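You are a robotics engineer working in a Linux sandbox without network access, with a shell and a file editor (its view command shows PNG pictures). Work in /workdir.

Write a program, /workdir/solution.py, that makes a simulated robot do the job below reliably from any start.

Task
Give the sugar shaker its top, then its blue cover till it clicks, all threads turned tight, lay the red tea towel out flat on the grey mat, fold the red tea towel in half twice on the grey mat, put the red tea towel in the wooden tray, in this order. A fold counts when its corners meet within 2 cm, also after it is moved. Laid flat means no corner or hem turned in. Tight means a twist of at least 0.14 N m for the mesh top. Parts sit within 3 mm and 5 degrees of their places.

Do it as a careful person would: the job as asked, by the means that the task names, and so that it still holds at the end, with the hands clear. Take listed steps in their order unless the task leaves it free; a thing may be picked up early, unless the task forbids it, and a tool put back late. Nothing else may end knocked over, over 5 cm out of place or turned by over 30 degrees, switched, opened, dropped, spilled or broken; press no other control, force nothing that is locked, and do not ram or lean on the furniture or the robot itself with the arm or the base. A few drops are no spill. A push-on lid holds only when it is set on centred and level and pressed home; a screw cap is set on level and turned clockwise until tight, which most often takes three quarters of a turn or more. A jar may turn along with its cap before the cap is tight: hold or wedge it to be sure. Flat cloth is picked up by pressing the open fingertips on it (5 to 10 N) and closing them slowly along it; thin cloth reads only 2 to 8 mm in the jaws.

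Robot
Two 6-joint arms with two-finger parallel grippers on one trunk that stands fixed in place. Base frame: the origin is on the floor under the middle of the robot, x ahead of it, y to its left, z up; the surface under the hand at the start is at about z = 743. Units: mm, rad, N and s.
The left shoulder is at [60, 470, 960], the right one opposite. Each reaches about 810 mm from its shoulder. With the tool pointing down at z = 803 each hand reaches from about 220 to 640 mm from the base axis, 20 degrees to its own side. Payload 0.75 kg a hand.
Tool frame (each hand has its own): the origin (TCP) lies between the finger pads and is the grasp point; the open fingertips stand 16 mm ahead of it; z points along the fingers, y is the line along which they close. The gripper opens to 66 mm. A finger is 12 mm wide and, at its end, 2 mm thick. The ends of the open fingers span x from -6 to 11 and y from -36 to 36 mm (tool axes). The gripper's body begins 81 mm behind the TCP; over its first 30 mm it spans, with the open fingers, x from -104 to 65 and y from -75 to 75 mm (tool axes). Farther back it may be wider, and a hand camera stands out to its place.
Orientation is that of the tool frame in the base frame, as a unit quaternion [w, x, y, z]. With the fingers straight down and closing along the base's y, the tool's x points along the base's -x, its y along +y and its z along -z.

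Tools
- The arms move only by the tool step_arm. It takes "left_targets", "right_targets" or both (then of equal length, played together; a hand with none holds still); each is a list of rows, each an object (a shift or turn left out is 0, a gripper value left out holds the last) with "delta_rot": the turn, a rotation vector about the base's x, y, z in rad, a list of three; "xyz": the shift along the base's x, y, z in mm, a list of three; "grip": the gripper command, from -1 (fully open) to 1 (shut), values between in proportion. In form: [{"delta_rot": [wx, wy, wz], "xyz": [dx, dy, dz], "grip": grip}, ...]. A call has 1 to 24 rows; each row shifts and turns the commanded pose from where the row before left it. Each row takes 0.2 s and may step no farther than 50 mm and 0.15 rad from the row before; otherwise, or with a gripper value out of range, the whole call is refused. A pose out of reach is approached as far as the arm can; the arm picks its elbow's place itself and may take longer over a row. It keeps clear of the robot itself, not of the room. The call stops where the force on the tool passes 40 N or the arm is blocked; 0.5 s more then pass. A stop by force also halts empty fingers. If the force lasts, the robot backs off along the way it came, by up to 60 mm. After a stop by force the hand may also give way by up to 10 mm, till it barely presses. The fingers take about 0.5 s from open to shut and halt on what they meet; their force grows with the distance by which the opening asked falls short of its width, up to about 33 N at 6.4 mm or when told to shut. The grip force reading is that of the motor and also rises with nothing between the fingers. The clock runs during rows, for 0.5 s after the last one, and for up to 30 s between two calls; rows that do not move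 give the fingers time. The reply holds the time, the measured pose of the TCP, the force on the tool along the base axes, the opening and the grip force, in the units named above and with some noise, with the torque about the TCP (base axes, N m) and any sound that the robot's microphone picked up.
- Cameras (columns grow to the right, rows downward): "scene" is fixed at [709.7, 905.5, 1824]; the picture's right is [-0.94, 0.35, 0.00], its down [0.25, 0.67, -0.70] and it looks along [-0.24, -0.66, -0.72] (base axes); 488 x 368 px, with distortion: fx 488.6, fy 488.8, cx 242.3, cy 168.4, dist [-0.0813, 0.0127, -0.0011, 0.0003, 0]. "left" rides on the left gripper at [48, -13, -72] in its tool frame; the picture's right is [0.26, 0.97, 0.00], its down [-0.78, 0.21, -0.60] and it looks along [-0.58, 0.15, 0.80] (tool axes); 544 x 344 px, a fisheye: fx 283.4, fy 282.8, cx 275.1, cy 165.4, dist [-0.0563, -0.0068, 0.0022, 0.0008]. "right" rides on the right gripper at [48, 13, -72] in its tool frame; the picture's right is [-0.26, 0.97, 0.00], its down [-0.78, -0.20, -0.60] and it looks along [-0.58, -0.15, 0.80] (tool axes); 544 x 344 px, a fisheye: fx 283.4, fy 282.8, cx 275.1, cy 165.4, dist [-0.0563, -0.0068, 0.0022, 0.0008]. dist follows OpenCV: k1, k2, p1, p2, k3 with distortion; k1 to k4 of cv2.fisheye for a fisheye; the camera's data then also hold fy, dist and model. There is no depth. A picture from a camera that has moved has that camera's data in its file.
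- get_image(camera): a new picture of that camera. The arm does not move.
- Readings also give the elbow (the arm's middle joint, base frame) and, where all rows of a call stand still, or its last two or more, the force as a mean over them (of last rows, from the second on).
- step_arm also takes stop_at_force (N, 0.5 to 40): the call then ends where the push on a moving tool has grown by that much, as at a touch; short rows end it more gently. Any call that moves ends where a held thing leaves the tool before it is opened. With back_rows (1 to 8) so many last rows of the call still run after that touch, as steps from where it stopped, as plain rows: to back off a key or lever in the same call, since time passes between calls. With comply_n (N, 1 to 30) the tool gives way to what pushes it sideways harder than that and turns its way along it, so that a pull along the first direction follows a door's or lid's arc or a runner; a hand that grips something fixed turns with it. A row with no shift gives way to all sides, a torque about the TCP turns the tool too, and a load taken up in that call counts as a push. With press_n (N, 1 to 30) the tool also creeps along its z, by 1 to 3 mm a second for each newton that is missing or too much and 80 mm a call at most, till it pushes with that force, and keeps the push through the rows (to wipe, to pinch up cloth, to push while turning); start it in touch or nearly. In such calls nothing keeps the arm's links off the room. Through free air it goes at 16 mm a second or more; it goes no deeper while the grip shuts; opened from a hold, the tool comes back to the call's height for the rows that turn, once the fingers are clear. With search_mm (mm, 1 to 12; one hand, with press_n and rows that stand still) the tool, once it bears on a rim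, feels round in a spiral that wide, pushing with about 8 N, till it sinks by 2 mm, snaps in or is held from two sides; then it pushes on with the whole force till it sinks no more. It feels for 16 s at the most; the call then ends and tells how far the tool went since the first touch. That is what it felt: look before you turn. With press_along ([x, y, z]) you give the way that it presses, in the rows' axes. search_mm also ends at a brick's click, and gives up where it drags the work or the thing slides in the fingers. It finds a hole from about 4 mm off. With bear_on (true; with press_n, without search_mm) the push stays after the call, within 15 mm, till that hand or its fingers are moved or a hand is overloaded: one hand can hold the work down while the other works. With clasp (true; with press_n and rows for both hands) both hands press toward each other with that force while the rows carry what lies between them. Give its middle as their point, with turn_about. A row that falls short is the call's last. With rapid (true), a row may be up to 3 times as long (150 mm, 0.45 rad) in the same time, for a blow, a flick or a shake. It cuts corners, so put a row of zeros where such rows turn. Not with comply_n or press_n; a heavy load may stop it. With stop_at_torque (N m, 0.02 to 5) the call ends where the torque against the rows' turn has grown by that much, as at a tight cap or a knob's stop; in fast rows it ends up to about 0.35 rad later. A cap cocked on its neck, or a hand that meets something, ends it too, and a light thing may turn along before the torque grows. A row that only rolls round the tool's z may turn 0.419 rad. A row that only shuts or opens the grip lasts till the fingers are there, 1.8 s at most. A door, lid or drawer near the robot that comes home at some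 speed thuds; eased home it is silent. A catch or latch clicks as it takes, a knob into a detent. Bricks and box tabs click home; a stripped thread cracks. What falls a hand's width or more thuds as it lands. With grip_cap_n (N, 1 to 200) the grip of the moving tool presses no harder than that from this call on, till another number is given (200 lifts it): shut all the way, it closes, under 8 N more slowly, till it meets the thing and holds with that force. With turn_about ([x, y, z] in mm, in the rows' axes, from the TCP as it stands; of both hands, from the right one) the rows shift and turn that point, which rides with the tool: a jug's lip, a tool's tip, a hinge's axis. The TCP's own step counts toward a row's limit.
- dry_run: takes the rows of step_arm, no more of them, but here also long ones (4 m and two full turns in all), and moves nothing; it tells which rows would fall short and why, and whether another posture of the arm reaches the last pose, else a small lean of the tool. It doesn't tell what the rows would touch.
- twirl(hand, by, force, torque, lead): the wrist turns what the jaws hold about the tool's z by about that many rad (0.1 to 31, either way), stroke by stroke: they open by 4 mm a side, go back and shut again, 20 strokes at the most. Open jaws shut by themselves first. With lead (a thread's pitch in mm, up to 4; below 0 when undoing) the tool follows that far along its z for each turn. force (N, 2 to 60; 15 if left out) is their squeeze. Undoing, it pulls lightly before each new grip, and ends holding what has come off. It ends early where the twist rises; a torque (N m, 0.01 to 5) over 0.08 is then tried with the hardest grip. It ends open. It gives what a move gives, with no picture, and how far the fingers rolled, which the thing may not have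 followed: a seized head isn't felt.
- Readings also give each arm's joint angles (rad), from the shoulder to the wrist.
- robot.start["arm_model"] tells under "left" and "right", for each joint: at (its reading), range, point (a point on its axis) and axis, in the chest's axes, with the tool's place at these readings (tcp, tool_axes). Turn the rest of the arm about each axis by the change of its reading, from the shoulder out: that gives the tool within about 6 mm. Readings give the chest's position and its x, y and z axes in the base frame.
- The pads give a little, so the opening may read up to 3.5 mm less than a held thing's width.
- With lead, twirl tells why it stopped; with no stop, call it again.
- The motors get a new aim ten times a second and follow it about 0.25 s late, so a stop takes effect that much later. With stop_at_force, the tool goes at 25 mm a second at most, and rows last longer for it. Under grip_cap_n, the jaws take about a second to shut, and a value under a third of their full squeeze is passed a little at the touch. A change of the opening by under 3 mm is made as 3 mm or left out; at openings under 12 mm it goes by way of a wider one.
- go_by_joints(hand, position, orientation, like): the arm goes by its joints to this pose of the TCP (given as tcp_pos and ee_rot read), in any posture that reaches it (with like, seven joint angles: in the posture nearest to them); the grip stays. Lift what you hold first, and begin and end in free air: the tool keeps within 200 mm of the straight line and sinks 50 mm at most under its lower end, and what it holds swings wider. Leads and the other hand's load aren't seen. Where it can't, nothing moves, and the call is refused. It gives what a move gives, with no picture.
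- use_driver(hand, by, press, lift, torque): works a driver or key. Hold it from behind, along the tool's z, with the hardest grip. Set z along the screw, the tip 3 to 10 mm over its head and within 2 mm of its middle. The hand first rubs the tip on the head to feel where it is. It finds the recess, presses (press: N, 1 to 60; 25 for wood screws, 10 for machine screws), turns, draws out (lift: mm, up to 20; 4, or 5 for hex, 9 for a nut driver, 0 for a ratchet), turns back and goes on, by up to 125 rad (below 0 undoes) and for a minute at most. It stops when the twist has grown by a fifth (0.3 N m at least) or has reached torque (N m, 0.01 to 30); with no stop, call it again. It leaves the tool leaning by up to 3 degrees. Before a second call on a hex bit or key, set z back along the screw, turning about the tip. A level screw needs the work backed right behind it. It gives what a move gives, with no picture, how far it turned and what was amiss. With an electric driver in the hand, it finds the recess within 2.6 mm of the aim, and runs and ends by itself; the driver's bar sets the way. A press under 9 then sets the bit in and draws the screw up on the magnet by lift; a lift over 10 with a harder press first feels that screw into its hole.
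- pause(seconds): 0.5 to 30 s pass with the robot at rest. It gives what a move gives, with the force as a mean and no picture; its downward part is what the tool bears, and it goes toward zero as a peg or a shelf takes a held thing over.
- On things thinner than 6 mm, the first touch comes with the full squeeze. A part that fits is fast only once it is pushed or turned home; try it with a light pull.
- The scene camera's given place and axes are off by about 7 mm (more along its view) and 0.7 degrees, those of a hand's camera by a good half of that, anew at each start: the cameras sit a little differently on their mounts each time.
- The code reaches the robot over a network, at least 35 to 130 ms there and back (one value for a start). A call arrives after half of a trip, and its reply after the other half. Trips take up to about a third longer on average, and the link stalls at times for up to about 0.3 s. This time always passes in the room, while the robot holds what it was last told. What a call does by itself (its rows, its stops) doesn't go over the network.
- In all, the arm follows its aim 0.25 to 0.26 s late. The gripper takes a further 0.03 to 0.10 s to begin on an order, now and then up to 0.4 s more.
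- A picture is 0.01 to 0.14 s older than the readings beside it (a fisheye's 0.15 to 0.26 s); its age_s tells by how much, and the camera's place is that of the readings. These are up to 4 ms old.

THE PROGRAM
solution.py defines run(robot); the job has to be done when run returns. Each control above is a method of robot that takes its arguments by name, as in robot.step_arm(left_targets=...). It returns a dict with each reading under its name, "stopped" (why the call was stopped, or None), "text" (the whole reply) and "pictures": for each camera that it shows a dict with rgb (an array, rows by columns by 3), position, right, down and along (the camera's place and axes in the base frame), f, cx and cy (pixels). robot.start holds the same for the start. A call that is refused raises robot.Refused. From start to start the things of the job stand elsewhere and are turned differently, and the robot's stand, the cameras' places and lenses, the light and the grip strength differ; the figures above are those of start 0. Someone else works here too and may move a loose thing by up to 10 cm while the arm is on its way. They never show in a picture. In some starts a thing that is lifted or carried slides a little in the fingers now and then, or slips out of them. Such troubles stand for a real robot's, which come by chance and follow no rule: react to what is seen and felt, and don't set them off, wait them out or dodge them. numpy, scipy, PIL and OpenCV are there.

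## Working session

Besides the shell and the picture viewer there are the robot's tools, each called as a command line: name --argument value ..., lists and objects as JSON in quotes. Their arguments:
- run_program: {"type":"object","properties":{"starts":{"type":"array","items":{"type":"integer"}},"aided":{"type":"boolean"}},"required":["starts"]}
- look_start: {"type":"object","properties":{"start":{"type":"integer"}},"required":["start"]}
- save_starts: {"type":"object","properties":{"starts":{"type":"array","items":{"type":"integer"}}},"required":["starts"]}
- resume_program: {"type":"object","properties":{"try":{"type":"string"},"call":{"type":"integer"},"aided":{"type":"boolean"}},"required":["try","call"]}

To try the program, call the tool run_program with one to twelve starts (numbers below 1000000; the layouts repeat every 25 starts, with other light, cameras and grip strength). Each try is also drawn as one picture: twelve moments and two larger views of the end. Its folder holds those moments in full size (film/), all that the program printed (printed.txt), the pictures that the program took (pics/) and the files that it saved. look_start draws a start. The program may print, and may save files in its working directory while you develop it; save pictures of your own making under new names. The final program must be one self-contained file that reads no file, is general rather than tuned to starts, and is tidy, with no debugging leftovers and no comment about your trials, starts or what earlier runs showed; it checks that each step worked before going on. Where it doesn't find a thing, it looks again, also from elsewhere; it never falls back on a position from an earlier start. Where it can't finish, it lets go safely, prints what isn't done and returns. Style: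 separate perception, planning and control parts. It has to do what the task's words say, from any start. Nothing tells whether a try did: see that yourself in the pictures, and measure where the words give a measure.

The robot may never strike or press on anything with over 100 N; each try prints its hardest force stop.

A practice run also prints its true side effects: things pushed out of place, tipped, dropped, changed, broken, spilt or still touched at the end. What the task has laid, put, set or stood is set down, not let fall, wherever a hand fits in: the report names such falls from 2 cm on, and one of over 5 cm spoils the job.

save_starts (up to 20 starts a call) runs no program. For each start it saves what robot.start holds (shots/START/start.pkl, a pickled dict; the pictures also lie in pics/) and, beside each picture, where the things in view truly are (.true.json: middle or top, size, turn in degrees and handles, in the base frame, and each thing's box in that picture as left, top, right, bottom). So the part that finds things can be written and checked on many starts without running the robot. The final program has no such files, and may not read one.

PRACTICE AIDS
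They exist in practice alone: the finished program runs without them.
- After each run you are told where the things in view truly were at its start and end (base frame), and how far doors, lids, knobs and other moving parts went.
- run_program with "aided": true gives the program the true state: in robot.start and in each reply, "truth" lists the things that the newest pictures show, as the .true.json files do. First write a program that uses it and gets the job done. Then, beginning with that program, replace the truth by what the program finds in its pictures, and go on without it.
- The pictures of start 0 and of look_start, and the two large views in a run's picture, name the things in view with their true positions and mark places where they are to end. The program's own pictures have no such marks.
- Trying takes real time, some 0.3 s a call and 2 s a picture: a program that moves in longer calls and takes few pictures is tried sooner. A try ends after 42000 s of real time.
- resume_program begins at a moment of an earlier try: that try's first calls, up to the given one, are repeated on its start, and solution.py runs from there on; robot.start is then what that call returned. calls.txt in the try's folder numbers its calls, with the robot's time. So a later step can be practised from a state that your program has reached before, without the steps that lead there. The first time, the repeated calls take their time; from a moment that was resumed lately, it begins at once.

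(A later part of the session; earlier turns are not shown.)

```bash
cd /workdir && cat src/60_setup.py && cat dev/build.sh dev/hooks.py dev/hooks2.py dev/x9.py dev/full.py dev/x10.py dev/harness.py
```

```text
# ======================================================================================
# Planning: getting ready
# ======================================================================================

TRAVEL_Z = 960.0
CAMERA_LEAN = 0.64


def rest_pose(hand):
    return tool_pose([340.0, SIDE[hand] * 600.0, 1020.0], SIDE[hand] * 0.3)


def viewing_pose(rig, hand, eye, target, azimuth):
    """The tool pose that puts its camera at the eye, aimed at the target, with the fingers toward the azimuth."""
    along = unit(np.asarray(target, float) - eye)
    right = unit(np.cross(level_direction(azimuth), along))
    camera = frame(eye, np.array([right, np.cross(along, right), along]).T)
    return camera @ inverse(rig.calibration.seats[hand])


def facing(hand, tip, lean, inward=np.pi / 2):
    """A pose in which the hand points from its own side toward the other hand's."""
    return tip_pose(tip, tool_pose(np.zeros(3), -SIDE[hand] * inward, lean))


def nearest_hand(rig, point):
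    return min(HANDS, key=lambda hand: rig.arms[hand].distance(point))


def overlooking(rig, hand, target, height, swing=0.0, ahead=0.3):
    """A pose for a picture of a place on the table; the camera aims past it by a share of its height."""
    arm = rig.arms[hand]
    azimuth = arm.bearing(target) + swing
    target = at_height(target, MAT_Z)
    for setback in (0.35, 0.6, 0.9, 1.3):
        eye = target + height * (UP - setback * level_direction(azimuth))
        pose = viewing_pose(rig, hand, eye, target + ahead * height * level_direction(azimuth), azimuth)
        if arm.reaches(pose):
            break
    return pose


def look_down(rig, targets, height, swing=0.0, ahead=0.3):
    """Pictures from above of one place for each hand."""
    rig.move({hand: overlooking(rig, hand, target, height, swing, ahead) for hand, target in targets.items()},
             grip=OPEN, rest=3)
    return [rig.look(hand) for hand in targets]


def look_twice(rig, hand, target, height):
    """Two pictures of one place that make up for what the fingers hide."""
    return [look_down(rig, {hand: target}, height, swing, ahead)[0] for swing, ahead in ((-0.4, 0.1), (0.4, 0.4))]


def rise(rig, hands, z=TRAVEL_Z - 40):
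    """Lifts hands to a height, drawing them back where the reach asks, and unwinds their wrists."""
    lifts = {}
    for hand in hands:
        arm = rig.arms[hand]
        lift = shifted(arm.pose, UP * max(z - arm.position[2], 0))
        while arm.chain.solve(lift, arm.joints)[1] > 0.5 and arm.distance(lift[:3, 3]) > 500:
            lift = shifted(lift, -15 * level_direction(arm.bearing(lift[:3, 3])))
        lifts[hand] = lift
    if any(pose_gap(lifts[hand], rig.arms[hand].pose)[0] > 5 for hand in hands):
        rig.move(lifts, speed=200.0)
    for hand in hands:
        if abs(rig.arms[hand].joints[5]) > 1.6 and abs(rig.arms[hand].joints[3]) < 0.8:
            rig.roll(hand, -rig.arms[hand].joints[5])


def retire(rig, hands):
    """Lifts hands and takes them out to their sides, in the usual posture."""
    hands = [hand for hand in hands if pose_gap(rig.arms[hand].pose, rest_pose(hand))[0] > 25]
    if hands:
        rise(rig, hands)
        rig.move({hand: rest_pose(hand) for hand in hands}, speed=240.0)
    for hand in hands:
        if abs(rig.arms[hand].joints[3]) > 1.5 or pose_gap(rig.arms[hand].pose, rest_pose(hand))[1] > 0.3:
            rig.untangle(hand, rest_pose(hand))


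def calibrate(rig):
    """Finds the mat and calibrates the arms and cameras on it."""
    calibration = rig.calibration
    retire(rig, HANDS)
    shots = [rig.shot("scene")]
    calibration.mat = find_mat([shots[0][1]])
    if calibration.mat is None:
        rig.move({hand: tool_pose([330.0, SIDE[hand] * 260.0, 1080.0], -SIDE[hand] * 1.1) for hand in HANDS}, rest=2)
        calibration.mat = find_mat([rig.shot(hand)[1] for hand in HANDS])
    if calibration.mat is None:
        raise Failure("the grey mat was not found")
    centre = at_height(calibration.mat, MAT_Z)
    stations = [(0, 330, 330, 0.0), (-170, 290, 250, 0.5), (-220, 170, 330, 0.0), (-150, 170, 210, -0.5),
                (-70, 210, 320, -0.6), (-40, 240, 200, 0.0), (20, 300, 250, 0.4)]
    for x, y, z, twist in stations:
        goals = {}
        for hand in HANDS:
            eye = centre + [x, SIDE[hand] * (y + 20), z]
            target = centre + [0.2 * x, 0.2 * SIDE[hand] * y, 0]
            goals[hand] = viewing_pose(rig, hand, eye, target, heading(target - eye) + SIDE[hand] * twist)
        rig.move(goals, speed=240.0, rest=3)
        shots += [rig.shot(hand) for hand in HANDS]
    agreeing = np.array(calibration.fit(shots))
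    if min(np.median(agreeing[1::2]), np.median(agreeing[2::2])) < 20:
        raise Failure("the hand cameras could not be calibrated on the mat")

#!/bin/bash
cd /workdir
if [ -z "$1" ]; then cat src/*.py > solution.py; else cat src/[0-8]*.py dev/harness.py $(for n in "$@"; do echo dev/$n.py; done) > solution.py; fi
python3 dev/names.py && date
def corners():
    return to_cal(np.array(thing('red tea towel')['own_corners'], float))
def cs(): return corners().astype(int).tolist()
def hook(name, after=None):
    f = globals()[name]
    def g(*a, **k):
        try:
            r = f(*a, **k)
        except Failure as e:
            note('>> <', name, 'FAILED', e); raise
        note('>> <', name, after(r, *a) if after else '')
        return r
    globals()[name] = g
def grips(rig, look=True):
    if look and STATE['truth']: snap(rig, 'truth', 'scene')
    out = []
    for h, a in rig.arms.items():
        if a.opening < 30:
            d = length(corners() - a.tip) if STATE['truth'] else np.zeros(1)
            out.append(f"{h[0]}:w{a.opening} tip{a.tip.astype(int)} c{d.argmin()}@{d.min():.0f}")
    return ' '.join(out)
def run_number():
    import re
    return int(re.search(r'/(\d+)_[^/]*$', os.getcwd()).group(1))
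def tell(rig, tag, *cams):
    snap(rig, tag, *(cams or ('scene',)))
    t = thing('red tea towel')
    note('>>', tag, cs(), 'top', t['top_z'], 'open', t['lies_open'], grips(rig, False))
def named_corners():
    c = corners(); m = c.mean(0)
    return {(f, h): int(np.argmax((c - m)[:, 0] * (1 if f == 'far' else -1) + (c - m)[:, 1] * SIDE[h])) for f in ('far', 'near') for h in HANDS}
V = open('/workdir/dev/variant').read().split()
def spread4():
    c = corners(); return max(length(a - b) for a in c for b in c).round(1)
def pairs():
    c = corners(); return (c[0] - c[1]).round().tolist(), (c[3] - c[2]).round().tolist()
def sides():
    c = corners(); return length(c - np.roll(c, -1, 0)).round().astype(int).tolist()
def finger_pose(point, axes, opening):
    s = -np.sign(axes[2, 1]) or 1.0
    return frame(np.asarray(point, float) - axes[:3, :3] @ (TIP + [0, s * opening / 2, 0]), axes[:3, :3])
hook("pinch", lambda r, rig, poses, *a: f"{r} aim {[carry(p, TIP).astype(int) for p in poses.values()]} lean {[round(float(np.arccos(-p[2,2])),2) for p in poses.values()]} {grips(rig)}")
hook('catch_lowest_corner', lambda r, rig, *a: f"span {r:.0f} {grips(rig)}")
hook('stretch_diagonal')
hook('lay_by_hem', lambda r, rig, end: end)
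def ctext(c): return [(k.tip.round().astype(int).tolist(), round(float(k.bluntness))) for k in c.values()]
def truth_line():
    if not STATE['truth']: return ''
    t = thing('red tea towel'); return f"TRUE {cs()} {sides()} top {t['top_z']} open {t['lies_open']} spread {spread4()}"
_corners = ClothMap.corners
def _logged_corners(self):
    c = _corners(self)
    place, miss = fit_rectangle(c, TOWEL_SIZE)
    extra = f"miss {miss:.0f} dent {self.dent(place, TOWEL_SIZE):.0f}" if self.share > 0.7 else ''
    note('>> SURVEY', extra, [round(float(k.bluntness)) for k in c.values()], [x.round().tolist() for x in side_lengths(c)], truth_line()); return c
ClothMap.corners = _logged_corners
hook('flaps', lambda r, cam, *a: f"{ {h: round(float(v), 2) for h, v in r[1].items()} }")
hook('smooth_towel', lambda r, *a: 'FLAT' if r else 'gave up')
hook('fold_lengthwise', lambda r, rig, *a: (STATE['truth'] and snap(rig, 'strip', 'scene'), 'STRIP ' + truth_line())[1])
hook('pin_end', lambda r, rig, *a: (STATE['truth'] and snap(rig, 'pin', 'left'), str(rig.arms['left'].tip.round()) + truth_line())[1])
hook('shovel_corner', lambda r, rig, *a: (STATE['truth'] and snap(rig, 'shovel', 'right'), f"w{rig.arms['right'].opening} " + truth_line())[1])
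hook('find_tray', lambda r, rig, *a: f"{r[:2, 3]} {np.degrees(heading(r[:3, 0])):.0f}" + (f" true {to_cal(np.array(thing('wooden tray')['centre'], float))[:2]} {thing('wooden tray')['yaw'] + 90:.0f}" if STATE['truth'] else ''))
hook('check_tray', lambda *a: 'DONE')
hook('put_towel_down')
_note = Rig.note
def _limited(self, reply):
    if STATE['t'] > LIMIT: raise KeyboardInterrupt('time')
    return _note(self, reply)
Rig.note = _limited
LIMIT = 520
def experiment(robot):
    rig = Rig(robot); calibrate(rig); save_cal(rig)
    persist(rig, lambda count: fold_and_store(rig), 8, put_towel_down)
    retire(rig, HANDS)
LIMIT = 1000
_calibrate = calibrate
def calibrate(rig): _calibrate(rig); save_cal(rig)
for _n in ('move_part', 'screw_on_top', 'click_on_cover', 'assemble_shaker'): hook(_n)
hook('screwing_stroke', lambda r, rig, hand, seat: f"{r[1]} j5 {rig.arms[hand].joints[5]:.2f} M {rig.arms[hand].moment[2]}")
exec(open('/workdir/src/90_run.py').read().replace('def run(', 'def experiment('))
LIMIT = 400
ORDER = []
def layers(rig, tag, cam='scene'):
    snap(rig, tag, cam); c = corners()
    if not ORDER: ORDER.extend(np.argsort(-c[:, 1]))
    c = c[ORDER]; b = c[:2].mean(0); arm = rig.arms['right']
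    R = np.eye(3) if tag[0] == 's' else turn((heading(b - arm.tip) - np.radians(56)) * UP)
    note('>> LAYERS', tag, 'bottom', b.round().astype(int).tolist(), 'top', ((c[2:] - b) @ R).round().astype(int).tolist(), 'w', arm.opening, 'diag', int(length(b - arm.tip)), 'z', thing('red tea towel')['top_z'])
SWINGS = [(((-90, 60, -3), (-88, 135, -3), (-60, 140, -3), (-25, 130, -3)), ((10, 115, -3), (45, 105, -3)), ((65, 85, 4), (77, 55, 8)), ((89, 32, 8),)),
          (((-90, 60, -3), (-88, 135, -3), (-60, 140, -3), (-25, 130, -3)), ((10, 105, -3), (45, 70, 2)), ((65, 55, 6), (77, 45, 8)), ((89, 32, 8),))]
def fold_across(rig):
    arm = rig.arms["right"]; ORDER.clear()
    start, goal = (at_height(rig.arms[hand].tip, MAT_Z) for hand in ("right", "left"))
    pivot = frame((start + goal) / 2, turn((heading(goal - start) - np.pi / 2) * UP))
    pivot = shifted(pivot, -CREASE_DEPTH * pivot[:3, 0])
    radius = length(goal - start) / 2
    release_crease(rig, "left", -pivot[:3, 0])
    pin_end(rig, pivot, radius); layers(rig, 's pinned')
    def station(angle, height, beyond):
        azimuth = heading(pivot[:3, 0]) + np.radians(angle)
        side = np.clip(-(angle + 40) / 45, -1, 1)
        tip = (pivot[:3, 3] + np.sqrt((radius + beyond) ** 2 - height ** 2) * level_direction(azimuth)
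               + side * CREASE_DEPTH * level_direction(azimuth + np.pi / 2) + height * UP)
        return {arm.hand: gripping(arm, tip, azimuth, -0.4 * np.clip(angle / 60, 0, 1), SWING_LEAN)}
    for leg in SWINGS[variant() % 2]:
        carry_cloth(rig, through(*[station(*point) for point in leg]), [arm.hand], speed=110.0, rest=2); layers(rig, f's{leg[-1]}')
    pin = rig.arms["left"].pose
    rig.move({"left": [shifted(pin, 5 * UP), shifted(pin, 15 * UP + 15 * LEFT), shifted(pin, 50 * UP + 70 * LEFT)]}, speed=100.0, rest=2); layers(rig, 's unpinned')
    rig.settle(station(90, 10, 12), tolerance=2.0, speed=50.0); layers(rig, 's down')
    release_crease(rig, arm.hand, -pivot[:3, 0]); layers(rig, 's released')
    rise(rig, ['right']); rig.move({'right': overlooking(rig, 'right', carry(pivot, [68, 40, 0]), 230.0)})
    tip = carry(pivot, [140, radius + 13, 0])
    STATE['tag'] = 'stack'; look_down(rig, {'left': tip - [20, 20, 0]}, 150.0, 0.0, 0.1)
    for az, d, h in ((-1.57, 150, 75), (-2.1, 150, 75)):
        eye = tip - d * level_direction(az) + h * UP; pose = tool_pose(np.zeros(3), az, 0.7)
        pose = shifted(pose, eye - carry(pose, rig.calibration.seats['left'][:3, 3]))
        if rig.arms['left'].reaches(pose): rig.move({'left': pose}, rest=3); rig.look('left')
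    STATE['tag'] = ''
    retire(rig, ["left"])
    return pivot @ frame([*PACKET_SIZE / 2, 0.0])
def put_in_tray(rig, corners):
    arm, tray = rig.arms["right"], find_tray(rig)
    tip = corners[-1, "right"].tip
    shovel_corner(rig, arm, tip, level_direction(heading(corners[1, "left"].tip - tip))); layers(rig, 't gripped')
    def station(x, y, height, course):
        return {arm.hand: arm.leaned(carry(tray, [x, y, height]), tilted(heading(tray[:3, 0]) + np.radians(course + 90), 0.5))}
    carry_cloth(rig, {arm.hand: shifted(arm.pose, 40 * UP - 20 * LEFT)}, [arm.hand], speed=110.0, rest=2); layers(rig, 't lifted')
    for leg in (SLED[0][:1], SLED[0][1:], SLED[1][:2], SLED[1][2:]):
        carry_cloth(rig, through(*[station(*point) for point in leg]), [arm.hand], speed=110.0, rest=2); layers(rig, f't{leg[-1]}')
    rig.settle(station(*SLED_END), tolerance=3.0, speed=50.0); layers(rig, 't down')
    outward = tray[:3, :3] @ level_direction(np.radians(SLED_END[3]))
    if variant() // 2 % 2:
        def arc(h): back = 205 - np.sqrt(205 ** 2 - h * h) + 0.1 * h; return station(75 - 0.83 * back, -56 + 0.56 * back, h, -34)
        carry_cloth(rig, through(*map(arc, (50, 90, 125))), [arm.hand], speed=110.0, rest=2); layers(rig, 't up')
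        carry_cloth(rig, through(*map(arc, (90, 50))), [arm.hand], speed=110.0)
        rig.settle(station(*SLED_END), tolerance=3.0, speed=50.0); layers(rig, 't down again')
    rig.move({arm.hand: shifted(arm.pose, 8 * UP + 4 * outward)}, speed=15.0, grip=grip_for(36.0), rest=1)
    rig.move({arm.hand: [arm.leaned(arm.tip + shift, arm.pose) for shift in (8 * UP + 12 * outward, 80 * UP + 25 * outward)]}, speed=80.0, rest=2)
    layers(rig, 't released')
    return tray
def experiment(robot):
    rig = Rig(robot); calibrate(rig); save_cal(rig)
    fold_and_store(rig)
    arm = rig.arms['right']; c = corners()[ORDER]; stack = at_height(c[:2].mean(0), 753); out = unit(at_height(stack - to_cal(np.array(thing('red tea towel')['centre'], float)), 0))
    note('>> before stroke', cs())
    touch_down(rig, {'right': arm.leaned(stack - 90 * out, tool_pose(np.zeros(3), heading(out) - np.pi))}, 60.0, 1.5)
    slide_fingers(rig, {'right': 15 * out}, 60.0, 60.0, 1.5, 5); rig.move(lifted(rig, ['right'], 80.0), rest=2); snap(rig, 'stroke', 'right')
    note('>> after  stroke', cs())

# ---------------------------------------------------------------- development harness
import pickle, time, traceback, os, sys
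np.set_printoptions(precision=1, suppress=True, linewidth=200)
LOOKS = []
LOGF = open('log.txt', 'w')
STATE = {'truth': None, 'calls': 0, 't': 0.0}
def print(*a): note('>> PRINT', *a)
def note(*a):
    LOGF.write(' '.join(map(str, (f"[{STATE['calls']} {STATE['t']:.0f}s]", *a))) + '\n'); LOGF.flush()
def thing(name):
    return [t for t in STATE['truth'] if t['name'] == name][0]
def brief():
    out = []
    for t in STATE['truth'] or []:
        if t['name'] == 'red tea towel':
            out.append(f"towel own {np.array(t['own_corners']).astype(int).tolist()} top {t['top_z']} open {t['lies_open']}")
        elif t['name'] in ('shaker can', 'mesh top', 'blue cover'):
            out.append(f"{t['name'].split()[1]} {np.array(t['centre']).astype(int).tolist()} y{t['yaw']:.0f} t{t['tilt']}")
    return ' | '.join(out)
class Spy:
    def __init__(self, robot):
        self._r = robot; self.start = robot.start; self.Refused = robot.Refused
        STATE['truth'] = robot.start.get('truth')
    def __getattr__(self, name):
        f = getattr(self._r, name)
        def call(**kw):
            t0 = time.time()
            r = f(**kw)
            STATE['calls'] += 1; STATE['t'] = r.get('time_s', STATE['t'])
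            if r.get('truth'):
                old = {t['name']: t for t in STATE['truth'] or []}; old.update({t['name']: t for t in r['truth']}); STATE['truth'] = list(old.values())
            if name != 'get_image':
                extra = [l for l in r['text'].split('\n') if not l.startswith(('time_s', 'left_', 'right_', 'chest', 'left joints', 'right joints'))]
                opts = {k: v for k, v in kw.items() if not k.endswith('targets')}
                hands = [h for h in HANDS if h + '_targets' in kw or kw.get('hand') == h or name == 'pause']
                note('   .', name, opts or '', [len(kw[k]) for k in kw if k.endswith('targets')], f'{time.time()-t0:.1f}s', *[f"{h[0]} p{r[h+'_tcp_pos']} F{r[h+'_wrist_force']} M{r[h+'_moment']} w{r[h+'_grip_width']} g{r[h+'_grasp_force']}" for h in hands if h+'_tcp_pos' in r], *extra, r['stopped'] and 'STOP:' + r['stopped'] or '')
            return r
        return call
def caller():
    f = sys._getframe(2)
    while f.f_code.co_name.startswith('<') or f.f_code.co_name in ('look_down', 'look_twice', 'g'): f = f.f_back
    return f.f_code.co_name
_look = Rig.look
def _logged_look(self, name, **kw):
    c = _look(self, name, **kw)
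    d = copy.copy(c).__dict__.copy(); d['rgb'] = cv2.imencode('.jpg', c.rgb.astype(np.uint8)[..., ::-1], [1, 96, cv2.IMWRITE_JPEG_SAMPLING_FACTOR, cv2.IMWRITE_JPEG_SAMPLING_FACTOR_444])[1]; d['clear'] = cv2.imencode('.png', (c.clear > 0.5).astype(np.uint8))[1]
    LOOKS.append(dict(name=name, cam=d, truth=STATE['truth'], call=STATE['calls'], tag=STATE.get('tag') or caller(), mat=self.calibration.mat.copy(),
                      poses={h: a.pose for h, a in self.arms.items()}, opening={h: a.opening for h, a in self.arms.items()}))
    note('look', len(LOOKS) - 1, name, LOOKS[-1]['tag'], brief())
    return c
Rig.look = _logged_look
def snap(rig, tag, *names):
    STATE['tag'] = tag
    out = [rig.look(n) for n in names]
    STATE['tag'] = ''
    return out
def save_cal(rig):
    c = rig.calibration
    pickle.dump(dict(start={k: v for k, v in rig.robot.start.items() if k != 'pictures'} | {'pictures': {k: dict(v) for k, v in rig.robot.start['pictures'].items()}},
                     offsets=c.offsets, mounts=c.mounts, mat=c.mat), open('cal.pkl', 'wb'))
    note('cal', c.mat, c.offsets['left'] * 1000, c.offsets['right'] * 1000, c.mounts['left'][:3], c.mounts['right'][:3])
def resumed(robot, folder):
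    d = pickle.load(open(f'/workdir/runs/{folder}/cal.pkl', 'rb'))
    robot.start = d['start']; rig = Rig(robot); c = rig.calibration
    c.offsets, c.mounts, c.mat = d['offsets'], d['mounts'], d['mat']
    rig.pause()
    for a in rig.arms.values():
        _, axes, points = a.chain.links(a.joints)
        a.lead = np.clip(-np.array([0.008, 0.0125, 0.009, 0, 0.02, 0]) * np.r_[np.cross(axes[:3], points[4] - points[:3]) @ a.force / 1000, axes[3:] @ a.moment], -0.025, 0.025)
    save_cal(rig)
    return rig
def run(robot):
    try:
        experiment(Spy(robot))
    except BaseException as e:
        note(traceback.format_exc()); sys.stdout.write('EXC ' + repr(e)[:200] + '\n')
    finally:
        pickle.dump(LOOKS, open('looks.pkl', 'wb'))
def variant():
    import re
    return int(re.search(r'start(\d+)', os.getcwd()).group(1))
RIG = []
def to_cal(points):
    m = thing('grey mat'); true = frame(m['top'], turn(np.radians(m['yaw'] + 90) * UP))
    return carry(mat_frame(RIG[-1].calibration.mat) @ inverse(true), points)
_init = Rig.__init__
def _kept(self, robot): _init(self, robot); RIG.append(self)
Rig.__init__ = _kept
```

```bash
cd /workdir && cat src/65_shaker.py; cat dev/laystat.py; cat dev/v41.py
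```

```text
# ======================================================================================
# Planning: finding and moving the shaker's parts
# ======================================================================================

def carrying_height(part):
    """Low, yet so high that a part that slips falls clear of the fingers and is not dragged over."""
    return max(30.0, part.grip_depth + 15) * UP


def foot_at(rig, part, point):
    """The place of the part's foot when it stands at this point of the table or the mat."""
    local = carry(inverse(mat_frame(rig.calibration.mat)), at_height(point, 0))
    return at_height(point, part.level + (MAT_Z if np.all(np.abs(local[:2]) < MAT_SIZE / 2 + 10) else TABLE_Z))


def search_targets(rig, parts, hints):
    """Where to look for a part: the hints, what the scene camera suggests, then the rest of the table."""
    yield from hints
    retire(rig, HANDS)
    scene = rig.look("scene")
    for pair in zip(*(spot_part([scene], part, TABLE_AREA)[:2] for part in (TOP if parts[0] is CAN else parts[0], parts[0]))):
        yield from pair
    for x, y in itertools.product((660.0, 420.0), (-300.0, 300.0, -100.0, 100.0, -500.0, 500.0)):
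        yield np.array([x, y, TABLE_Z])


def find_part(rig, parts, hints):
    """Looks for one of the parts; gives which it is and the place of its foot."""
    searched = []
    for target in search_targets(rig, parts, hints):
        if any(length((target - done)[:2]) < 90 for done in searched):
            continue
        for _ in range(2):
            hand = nearest_hand(rig, target)
            if rig.arms[hand].distance(target) > 830:
                break
            searched.append(target)
            retire(rig, [other(hand)])
            rise(rig, [hand], 890.0)
            match = match_parts([look_down(rig, {hand: target}, 270.0, swing)[0] for swing in (-0.25, 0.25)], parts, target)
            if match is None:
                break
            part, target, sure = match
            if sure:
                return part, foot_at(rig, part, target)
    raise Failure(f"the {parts[0].name} was not found")


def measure_part(cameras, part, foot, spread=(4, 4, 1.5)):
    pose, score = fit_part(cameras, part, foot, spread)
    if score < GOOD_FIT:
        raise Failure(f"the {part.name} is not where it was")
    return pose


def grasp_pose(part, foot, axes):
    """The fingers on both sides of a part, their ends its grip depth below its top."""
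    axes = axes[:3, :3]
    pad, lowest = axes @ [min(5.0, 0.5 + 15 * abs(axes[2, 0])), 0.0, 9.0], (axes @ [10.0, 0.0, 15.5])[2]
    return frame(at_height(foot - pad, foot[2] + part.height - part.grip_depth - lowest), axes)


def holds_part(arm):
    return 50.0 < arm.opening < 58.0


def seat_in_hand(rig, hand, part, seat):
    """The place of a held part's foot in the tool's frame, measured anew, and its tilt."""
    if not holds_part(rig.arms[hand]):
        raise Failure(f"the {part.name} slipped out of the fingers")
    camera, tool = rig.look(hand, hide_arms=False), rig.arms[hand].pose
    pose = measure_part([camera], part, carry(tool, seat), (4, 4, 5, 0.04, 0.04))
    return carry(inverse(tool), pose[:3, 3]), np.arccos(pose[2, 2])


def close_on_part(rig, hand, part, foot, axes):
    """Centres the open fingers on the part between them and shuts them; gives its foot in the tool's frame."""
    arm = rig.arms[hand]
    foot = at_height(measure_part([rig.look(hand)], part, foot)[:3, 3], foot[2])
    if pose_gap(arm.pose, grasp_pose(part, foot, axes))[0] > 2.0:
        rig.settle({hand: grasp_pose(part, foot, axes)}, tolerance=2.0, speed=50.0)
    seat = carry(inverse(arm.pose), foot) * [1, 0, 1]
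    rig.hold_still([hand], [SHUT, None])
    if not holds_part(arm):
        raise Failure(f"the fingers missed the {part.name}")
    return seat


def grip_part(rig, hand, part, foot, axes, roll=0.0):
    """Takes hold of a part after close looks; gives the place of its foot in the tool's frame."""
    back = -axes[:3, 2]
    clear = part.grip_depth / back[2]
    rig.move({hand: shifted(grasp_pose(part, foot, axes), (clear + 70) * back)}, grip=OPEN, speed=240.0)
    if roll:
        rig.roll(hand, roll)
        axes = axes[:3, :3] @ turn(roll * UP)
    rig.move({hand: shifted(grasp_pose(part, foot, axes), (clear + 14) * back)}, speed=120.0, rest=3)
    foot = at_height(measure_part([rig.look(hand)], part, foot)[:3, 3], foot[2])
    pose = grasp_pose(part, foot, axes)
    rig.settle({hand: shifted(pose, (clear + 8) * back)}, speed=60.0)
    rig.move({hand: pose}, speed=60.0, rest=2)
    if pose_gap(rig.arms[hand].pose, pose)[0] > 7:
        raise Failure(f"the fingers did not get round the {part.name}")
    return close_on_part(rig, hand, part, foot, axes)


def holding(axes, seat, foot):
    """The pose with these axes that brings a held part's foot to a place."""
    return frame(foot - axes[:3, :3] @ seat, axes[:3, :3])


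def carry_part(rig, hand, part, route, **options):
    rig.move({hand: route}, **options)
    if not holds_part(rig.arms[hand]):
        raise Failure(f"the {part.name} slipped out of the fingers")


def release_part(rig, hand, part):
    arm = rig.arms[hand]
    rig.hold_still([hand], [OPEN])
    back = -arm.pose[:3, 2]
    rig.move({hand: shifted(arm.pose, (part.grip_depth / back[2] + 20) * back)}, speed=100.0, rest=2)


def set_down(rig, hand, part, seat, foot):
    axes = rig.arms[hand].pose
    rig.move({hand: holding(axes, seat, foot + 8 * UP)}, speed=80.0, rest=1)
    rig.move({hand: holding(axes, seat, foot - 1.5 * UP)}, speed=40.0, rest=2)
    release_part(rig, hand, part)


def carrying_route(rig, arm, part, foot, goal):
    """Three places, round what lies beside the mat, and the tool's axes at them, with the least lean that reaches them all."""
    near, far = sorted((foot, goal), key=lambda place: place[0])
    mat = rig.calibration.mat
    corner = np.array([min(far[0], mat[0] + 160), mat[1] + SIDE[arm.hand] * 205, max(near[2], far[2])])
    if (far[1] - corner[1]) * (near[1] - corner[1]) > 0:
        corner = (near + far) / 2
    for lean in np.arange(0.0, 1.15, 0.05):
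        ends = [arm.bearing(near) + SIDE[arm.hand] * 0.7 * (lean > 0.5), arm.bearing(far)]
        route = [(place, tool_pose(np.zeros(3), azimuth, lean))
                 for place, azimuth in zip((near, corner, far), np.linspace(*ends, 3))]
        if all(arm.reaches(shifted(grasp_pose(part, *station), z * UP)) for station in route for z in (0, 45)):
            return route if near is foot else route[::-1]
    raise Failure(f"the {part.name} is out of reach")


def move_part(rig, part, foot, goal):
    """Carries a part low over the table and sets it down."""
    hand = nearest_hand(rig, max((foot, goal), key=lambda place: abs(place[1])))
    arm = rig.arms[hand]
    retire(rig, [other(hand)])
    rise(rig, [hand], 890.0)
    first, *route = carrying_route(rig, arm, part, foot, goal)
    seat = grip_part(rig, hand, part, *first)
    carry_part(rig, hand, part, shifted(arm.pose, carrying_height(part)), speed=100.0)
    carry_part(rig, hand, part, [holding(axes, seat, place + carrying_height(part)) for place, axes in route], speed=150.0, rest=3)
    set_down(rig, hand, part, seat_in_hand(rig, hand, part, seat)[0], goal)


def put_back(rig):
    """Lowers what a hand still holds onto whatever is under it, lets go and lifts the hands."""
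    for arm in sorted(rig.arms.values(), key=lambda arm: (holds_part(arm), -arm.pose[2, 2])):
        if holds_part(arm) and not holds_part(rig.arms[other(arm.hand)]):
            for _ in range(3):
                before = arm.position[2]
                rig.hold_still([arm.hand], [None] * 12, press_n=5.0, press_along=[0.0, 0.0, -1.0])
                if before - arm.position[2] < 4:
                    break
            rig.move({arm.hand: arm.pose})
        if arm.opening < FULL_OPENING - 3:
            rig.hold_still([arm.hand], [OPEN])
        if arm.position[2] < 890:
            rig.move({arm.hand: shifted(arm.pose, -60 * arm.pose[:3, 2])}, speed=100.0)
    rise(rig, HANDS, 900.0)


def persist(rig, step, tries, recover=put_back):
    """Runs a step until it works; the step is told how many tries have failed."""
    for count in range(tries):
        try:
            return step(count)
        except Failure as failure:
            print("Setback:", failure)
            with contextlib.suppress(Failure):
                recover(rig)
            if count == tries - 1:
                raise


def fetch_part(rig, parts, goal, hints=()):
    """Finds one of the parts and stands it at the goal; gives which it is, its foot and where it was found."""
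    found, hints = [], list(hints)

    def step(count):
        if count:
            hints[:0] = [arm.position for arm in rig.arms.values() if abs(arm.position[1]) < 560] + found[-1:]
        part, foot = find_part(rig, parts, hints)
        found.append(foot)
        if length((foot - goal)[:2]) > 12:
            move_part(rig, part, foot, foot_at(rig, part, goal))
            foot = foot_at(rig, part, goal)
        return part, foot, found[0]

    return persist(rig, step, 4)


# ======================================================================================
# Planning: assembling the shaker
# ======================================================================================

WOUND_BACK = -2.75
TIGHT_TORQUE = 0.3
SCREWING_LIFT = 48.0
DRIFT_PER_NEWTON = 0.38


def work_place(rig):
    """A place on the mat that both hands reach from straight above."""
    return np.array([rig.calibration.mat[0] - MAT_SIZE[0] / 2 + 55, 0.0, MAT_Z])


def staging_place(rig, hand):
    mat = rig.calibration.mat
    return np.array([work_place(rig)[0] + 50, np.clip(SIDE[hand] * 150, mat[1] - 195, mat[1] + 195), MAT_Z])


def upright(arm, point):
    return tool_pose(np.zeros(3), arm.bearing(point))


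def return_part(rig, hand, part, seat, foot):
    """Takes a part that is held over the shaker back to where it stood."""
    arm = rig.arms[hand]
    if holds_part(arm):
        high = MAT_Z + COVER_ON_TOP.level + 40
        rig.move({hand: [holding(arm.pose, seat, at_height(place, high)) for place in (carry(arm.pose, seat), foot)]
                  + [holding(arm.pose, seat, foot + carrying_height(part))]}, speed=150.0)


def set_on(rig, hand, part, foot, base, base_foot, roll=0.0):
    """Takes a part from straight above and sets it centred on the base part; gives its foot in the tool's frame."""
    arm = rig.arms[hand]
    seat = grip_part(rig, hand, part, foot, upright(arm, foot), roll)
    axes, mouth = arm.pose, base_foot + base.height * UP
    sideways = axes[:3, 1] * np.sign(axes[:3, 1] @ (foot - mouth))
    try:
        carry_part(rig, hand, part, holding(axes, seat, at_height(foot, mouth[2] + 30)), speed=150.0)
        cameras = []
        for side in (1, -1):
            carry_part(rig, hand, part, holding(axes, seat, mouth + 35 * UP + 68 * side * sideways - 8 * axes[:3, 0]),
                       speed=150.0, rest=3)
            cameras.append(rig.look(hand))
            cameras[-1].mask(carry(arm.pose, seat) + [32 * level_direction(angle) + z * UP for angle in np.arange(0, 6.2, 0.4)
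                                                      for z in (-3, part.height + 3)])
        mouth = measure_part(cameras, base, base_foot, (8, 8, 1.5))[:3, 3] + base.height * UP
        carry_part(rig, hand, part, holding(axes, seat, mouth + 25 * UP), speed=120.0, rest=3)
        seat, tilt = seat_in_hand(rig, hand, part, seat)
        if tilt > 0.14 or length(seat[:2]) > 5:
            raise Failure(f"the {part.name} slid in the fingers")
    except Failure:
        return_part(rig, hand, part, seat, foot)
        raise
    rig.settle({hand: holding(axes, seat, mouth + 8 * UP)}, tolerance=1.0, speed=60.0)
    rig.move({hand: holding(axes, seat, mouth - 4 * UP)}, speed=30.0)
    return seat


def steady_can(rig, helper, axis):
    """Takes the lifted can from the side; gives the poses by which the hand can leave again."""
    grip = frame(at_height(axis, MAT_Z + SCREWING_LIFT + 36), facing(helper, np.zeros(3), 1.5)[:3, :3])
    grip = shifted(grip, -4 * grip[:3, 2])
    ready = shifted(grip, -85 * grip[:3, 2])
    away = shifted(ready, [0, SIDE[helper] * 60, 110])
    rig.move({helper: [away, ready]}, grip=OPEN, speed=240.0)
    rig.settle({helper: shifted(grip, -50 * grip[:3, 2])}, tolerance=2.0, speed=100.0)
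    rig.move({helper: grip}, speed=80.0)
    rig.hold_still([helper], [SHUT, None])
    return [ready, away]


def screwing_stroke(rig, hand, seat):
    """Takes a new hold of the top and turns it; gives its foot in the tool's frame and whether it is tight."""
    arm = rig.arms[hand]
    foot, place = carry(arm.pose, seat), arm.position
    rig.hold_still([hand], [OPEN])
    rig.roll(hand, WOUND_BACK - arm.joints[5])
    rig.move({hand: frame(place, arm.pose[:3, :3])}, speed=50.0, rest=2)
    foot = measure_part([rig.look(hand, hide_arms=False)], TOP, foot, (3, 3, 5, 0.04, 0.04))[:3, 3]
    rig.settle({hand: grasp_pose(TOP, foot, upright(arm, foot)[:3, :3] @ turn(WOUND_BACK * UP))}, tolerance=2.0, speed=50.0)
    seat = carry(inverse(arm.pose), foot) * [1, 0, 1]
    rig.hold_still([hand], [SHUT, None])
    if not holds_part(arm):
        raise Failure("the fingers missed the mesh top")
    rig.roll(hand, -2 * WOUND_BACK, 0.15, stop_at_torque=TIGHT_TORQUE / 2)
    for _ in range(40):
        if arm.moment[2] > TIGHT_TORQUE or arm.joints[5] > -WOUND_BACK - 0.1:
            break
        rig.roll(hand, 0.03)
    return seat, arm.moment[2] > TIGHT_TORQUE


def screw_on_top(rig, base, foot, hints):
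    """Starts the top on the standing can, lifts both, and turns it tight while the other hand holds the can."""
    hand, helper = "right", "left"
    arm, staging = rig.arms[hand], staging_place(rig, hand)
    if base is CAN:
        seat = set_on(rig, hand, TOP, fetch_part(rig, [TOP], staging, hints)[1], CAN, foot, WOUND_BACK)
    else:
        retire(rig, [helper])
        seat = grip_part(rig, hand, TOP, foot, upright(arm, foot), WOUND_BACK)
    rig.hold_still([hand], [None] * 3, press_n=6.0)
    rig.roll(hand, -2 * WOUND_BACK, 0.25, press_n=6.0)
    carry_part(rig, hand, TOP, shifted(arm.pose, SCREWING_LIFT * UP), speed=80.0, rest=2)
    way_out = steady_can(rig, helper, carry(arm.pose, seat))
    caught, tight = holds_part(rig.arms[helper]), False
    for _ in range(3 * caught):
        seat, tight = screwing_stroke(rig, hand, seat)
        if tight:
            break
    rig.hold_still([helper], [OPEN])
    rig.move({helper: way_out})
    if not caught:
        return_part(rig, hand, TOP, seat, staging)
    if not tight:
        raise Failure("the mesh top did not screw tight")
    foot = foot_at(rig, TOP_ON_CAN, foot)
    set_down(rig, hand, TOP, seat_in_hand(rig, hand, TOP, seat)[0], foot)
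    pose = measure_part([rig.look(hand)], TOP, foot, (4, 4, 5, 0.04, 0.04))
    if pose[2, 3] > foot[2] + 4.5:
        raise Failure("the mesh top does not sit down on the can")
    return foot_at(rig, TOP_ON_CAN, pose[:3, 3])


def press_till_click(rig, hand, foot):
    """Presses the cover's middle with two fingertips, harder and harder, till it is heard to click."""
    arm, face = rig.arms[hand], foot + COVER.height * UP
    axes, outward = upright(arm, face), level_direction(arm.bearing(face))
    rig.settle({hand: tip_pose(face + 12 * UP, axes)}, grip=grip_for(30.0), speed=80.0)
    rig.move({hand: tip_pose(face - UP, axes)}, speed=40.0)
    for force in (10.0, 15.0, 20.0, 25.0, 30.0):
        rows = [{"xyz": (-DRIFT_PER_NEWTON * 5.0 / 2 * outward).tolist()}] * 2 + [{"xyz": [0.0, 0.0, 0.0]}] * 3
        rig.send({hand: rows}, press_n=force)
        if rig.clicked:
            break
    rig.move({hand: arm.pose})
    rig.move({hand: shifted(arm.pose, 25 * UP)}, speed=80.0)
    rig.hold_still([hand], [OPEN])


def click_on_cover(rig, base, foot):
    hand = "left"
    arm = rig.arms[hand]
    if base is TOP_ON_CAN:
        cover = fetch_part(rig, [COVER], staging_place(rig, hand))[1]
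        rig.clicked = False
        seat = set_on(rig, hand, COVER, cover, TOP, foot)
    else:
        retire(rig, [other(hand)])
        rig.clicked = False
        seat = grip_part(rig, hand, COVER_ON_TOP, foot, upright(arm, foot), 1.2)
    rig.hold_still([hand], [None] * 4, press_n=8.0)
    foot = foot_at(rig, COVER_ON_TOP, carry(arm.pose, seat))
    rig.move({hand: arm.pose})
    release_part(rig, hand, COVER)
    if not rig.clicked:
        foot = measure_part([rig.look(hand)], COVER, foot + UP, (4, 4, 5, 0.04, 0.04))[:3, 3]
        press_till_click(rig, hand, foot)
    if not rig.clicked:
        raise Failure("the blue cover did not click")
    return foot_at(rig, COVER_ON_TOP, foot)


def assemble_shaker(rig):
    """Assembles the shaker on the mat and stands it where its can was found."""
    place = work_place(rig)
    _, can, home = fetch_part(rig, [CAN], place)

    def shaker(parts, foot, count):
        """Its uppermost part and that part's foot; after a setback it is looked for and brought back."""
        return fetch_part(rig, parts, place, [place])[:2] if count else (parts[0], foot)

    try:
        top = persist(rig, lambda count: screw_on_top(rig, *shaker([CAN, TOP_ON_CAN], can, count),
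                                                      [staging_place(rig, "right")] * (count > 0) + [home]), 4)
        persist(rig, lambda count: click_on_cover(rig, *shaker([TOP_ON_CAN, COVER_ON_TOP], top, count)), 4)
    finally:
        fetch_part(rig, [COVER_ON_TOP, TOP_ON_CAN, CAN], home, [place])
import re,glob,sys
for r in sys.argv[1:]:
  out=[]
  for f in sorted(glob.glob(f'/workdir/runs/{r}_*/log.txt')):
    s='';face=None;fl=None
    for l in open(f):
        if '>>' not in l: continue
        m=re.search(r"flaps (\{.*\})",l)
        if m: fl=eval(m.group(1))
        if 'catch_lowest_corner span' in l: s+='c'
        if '< lay_by_hem' in l and 'FAILED' not in l:
            if fl: s+='A' if fl['left']>fl['right'] else 'B'; fl=None
            else: s+='N' if '-1' in l.split('lay_by_hem')[1] else 'F'
        if '< stretch_diagonal' in l: s+='s'
        if '< free_corner' in l: s+='e'
        if 'FLAT' in l: s+='='
        if 'Setback' in l or ('FAILED' in l and not s.endswith('!')): s+='' if s.endswith('!') else '!'
        m=re.search(r'SURVEY  .*spread ([\d.]+)',l)
        if m: s+=f'({float(m.group(1)):.0f})'
        if 'DONE' in l: s+='.'
    out.append(f.split('start')[1].split('/')[0]+':'+s)
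  print(r,'  '.join(out))
from lib import *
from tops import runs
ims=[]
for run in sum([runs(p) for p in sys.argv[2:]],[]):
    L=looks(run); prev=None; ph=None
    for i,l in enumerate(L):
        if l['tag']=='pin_end':
            g=[k['cam'] for k in L[:i] if k['tag']=='survey'][-4:]; cl=ClothMap(g); ph=plaid_phase(cl,cl.corners()[-1,'right'],745)[0]; print(run[-3:],ph%39,end='; ')
        ok=l['tag']==sys.argv[1] and (prev!=l['tag'] if l['tag']!='survey' else prev=='survey' and l['T']['red tea towel']['lies_open']<0.35); prev=l['tag']
        if not ok: continue
        c=l['corners']; cen=carry(l['to_cal'],np.array(l['T']['red tea towel']['centre'],float)); z=min(c[:,2].min(),746)+5
        cloth=ClothMap([l['cam']],z)
        try: st=cloth.corner(np.median(c,0),cen-np.median(c,0))
        except Failure: continue
        t=stacked_tips(cloth,st,z+2,ph); g=length(t[:,None]-t).max(); true=length(c[:,None]-c).max()
        G=Grid((st.tip[0]-70,st.tip[0]+70,st.tip[1]-90,st.tip[1]+30),0.6); im=bgr(G.view(l['cam'],z)[0]*1.15)
        for u in G.cell(c): cv2.circle(im,tuple(u.round().astype(int)),1,(0,255,0),-1)
        for j,u in enumerate(G.cell(t)): cv2.circle(im,tuple(u.round().astype(int)),3,(0,255,255) if j else (255,0,0),1)
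        ims.append(label(im,f"{run[-3:]} {g:.0f}/{true:.0f} b{st.bluntness:.0f}"))
mont(ims,'/workdir/view/a.png',8,1.0)
```

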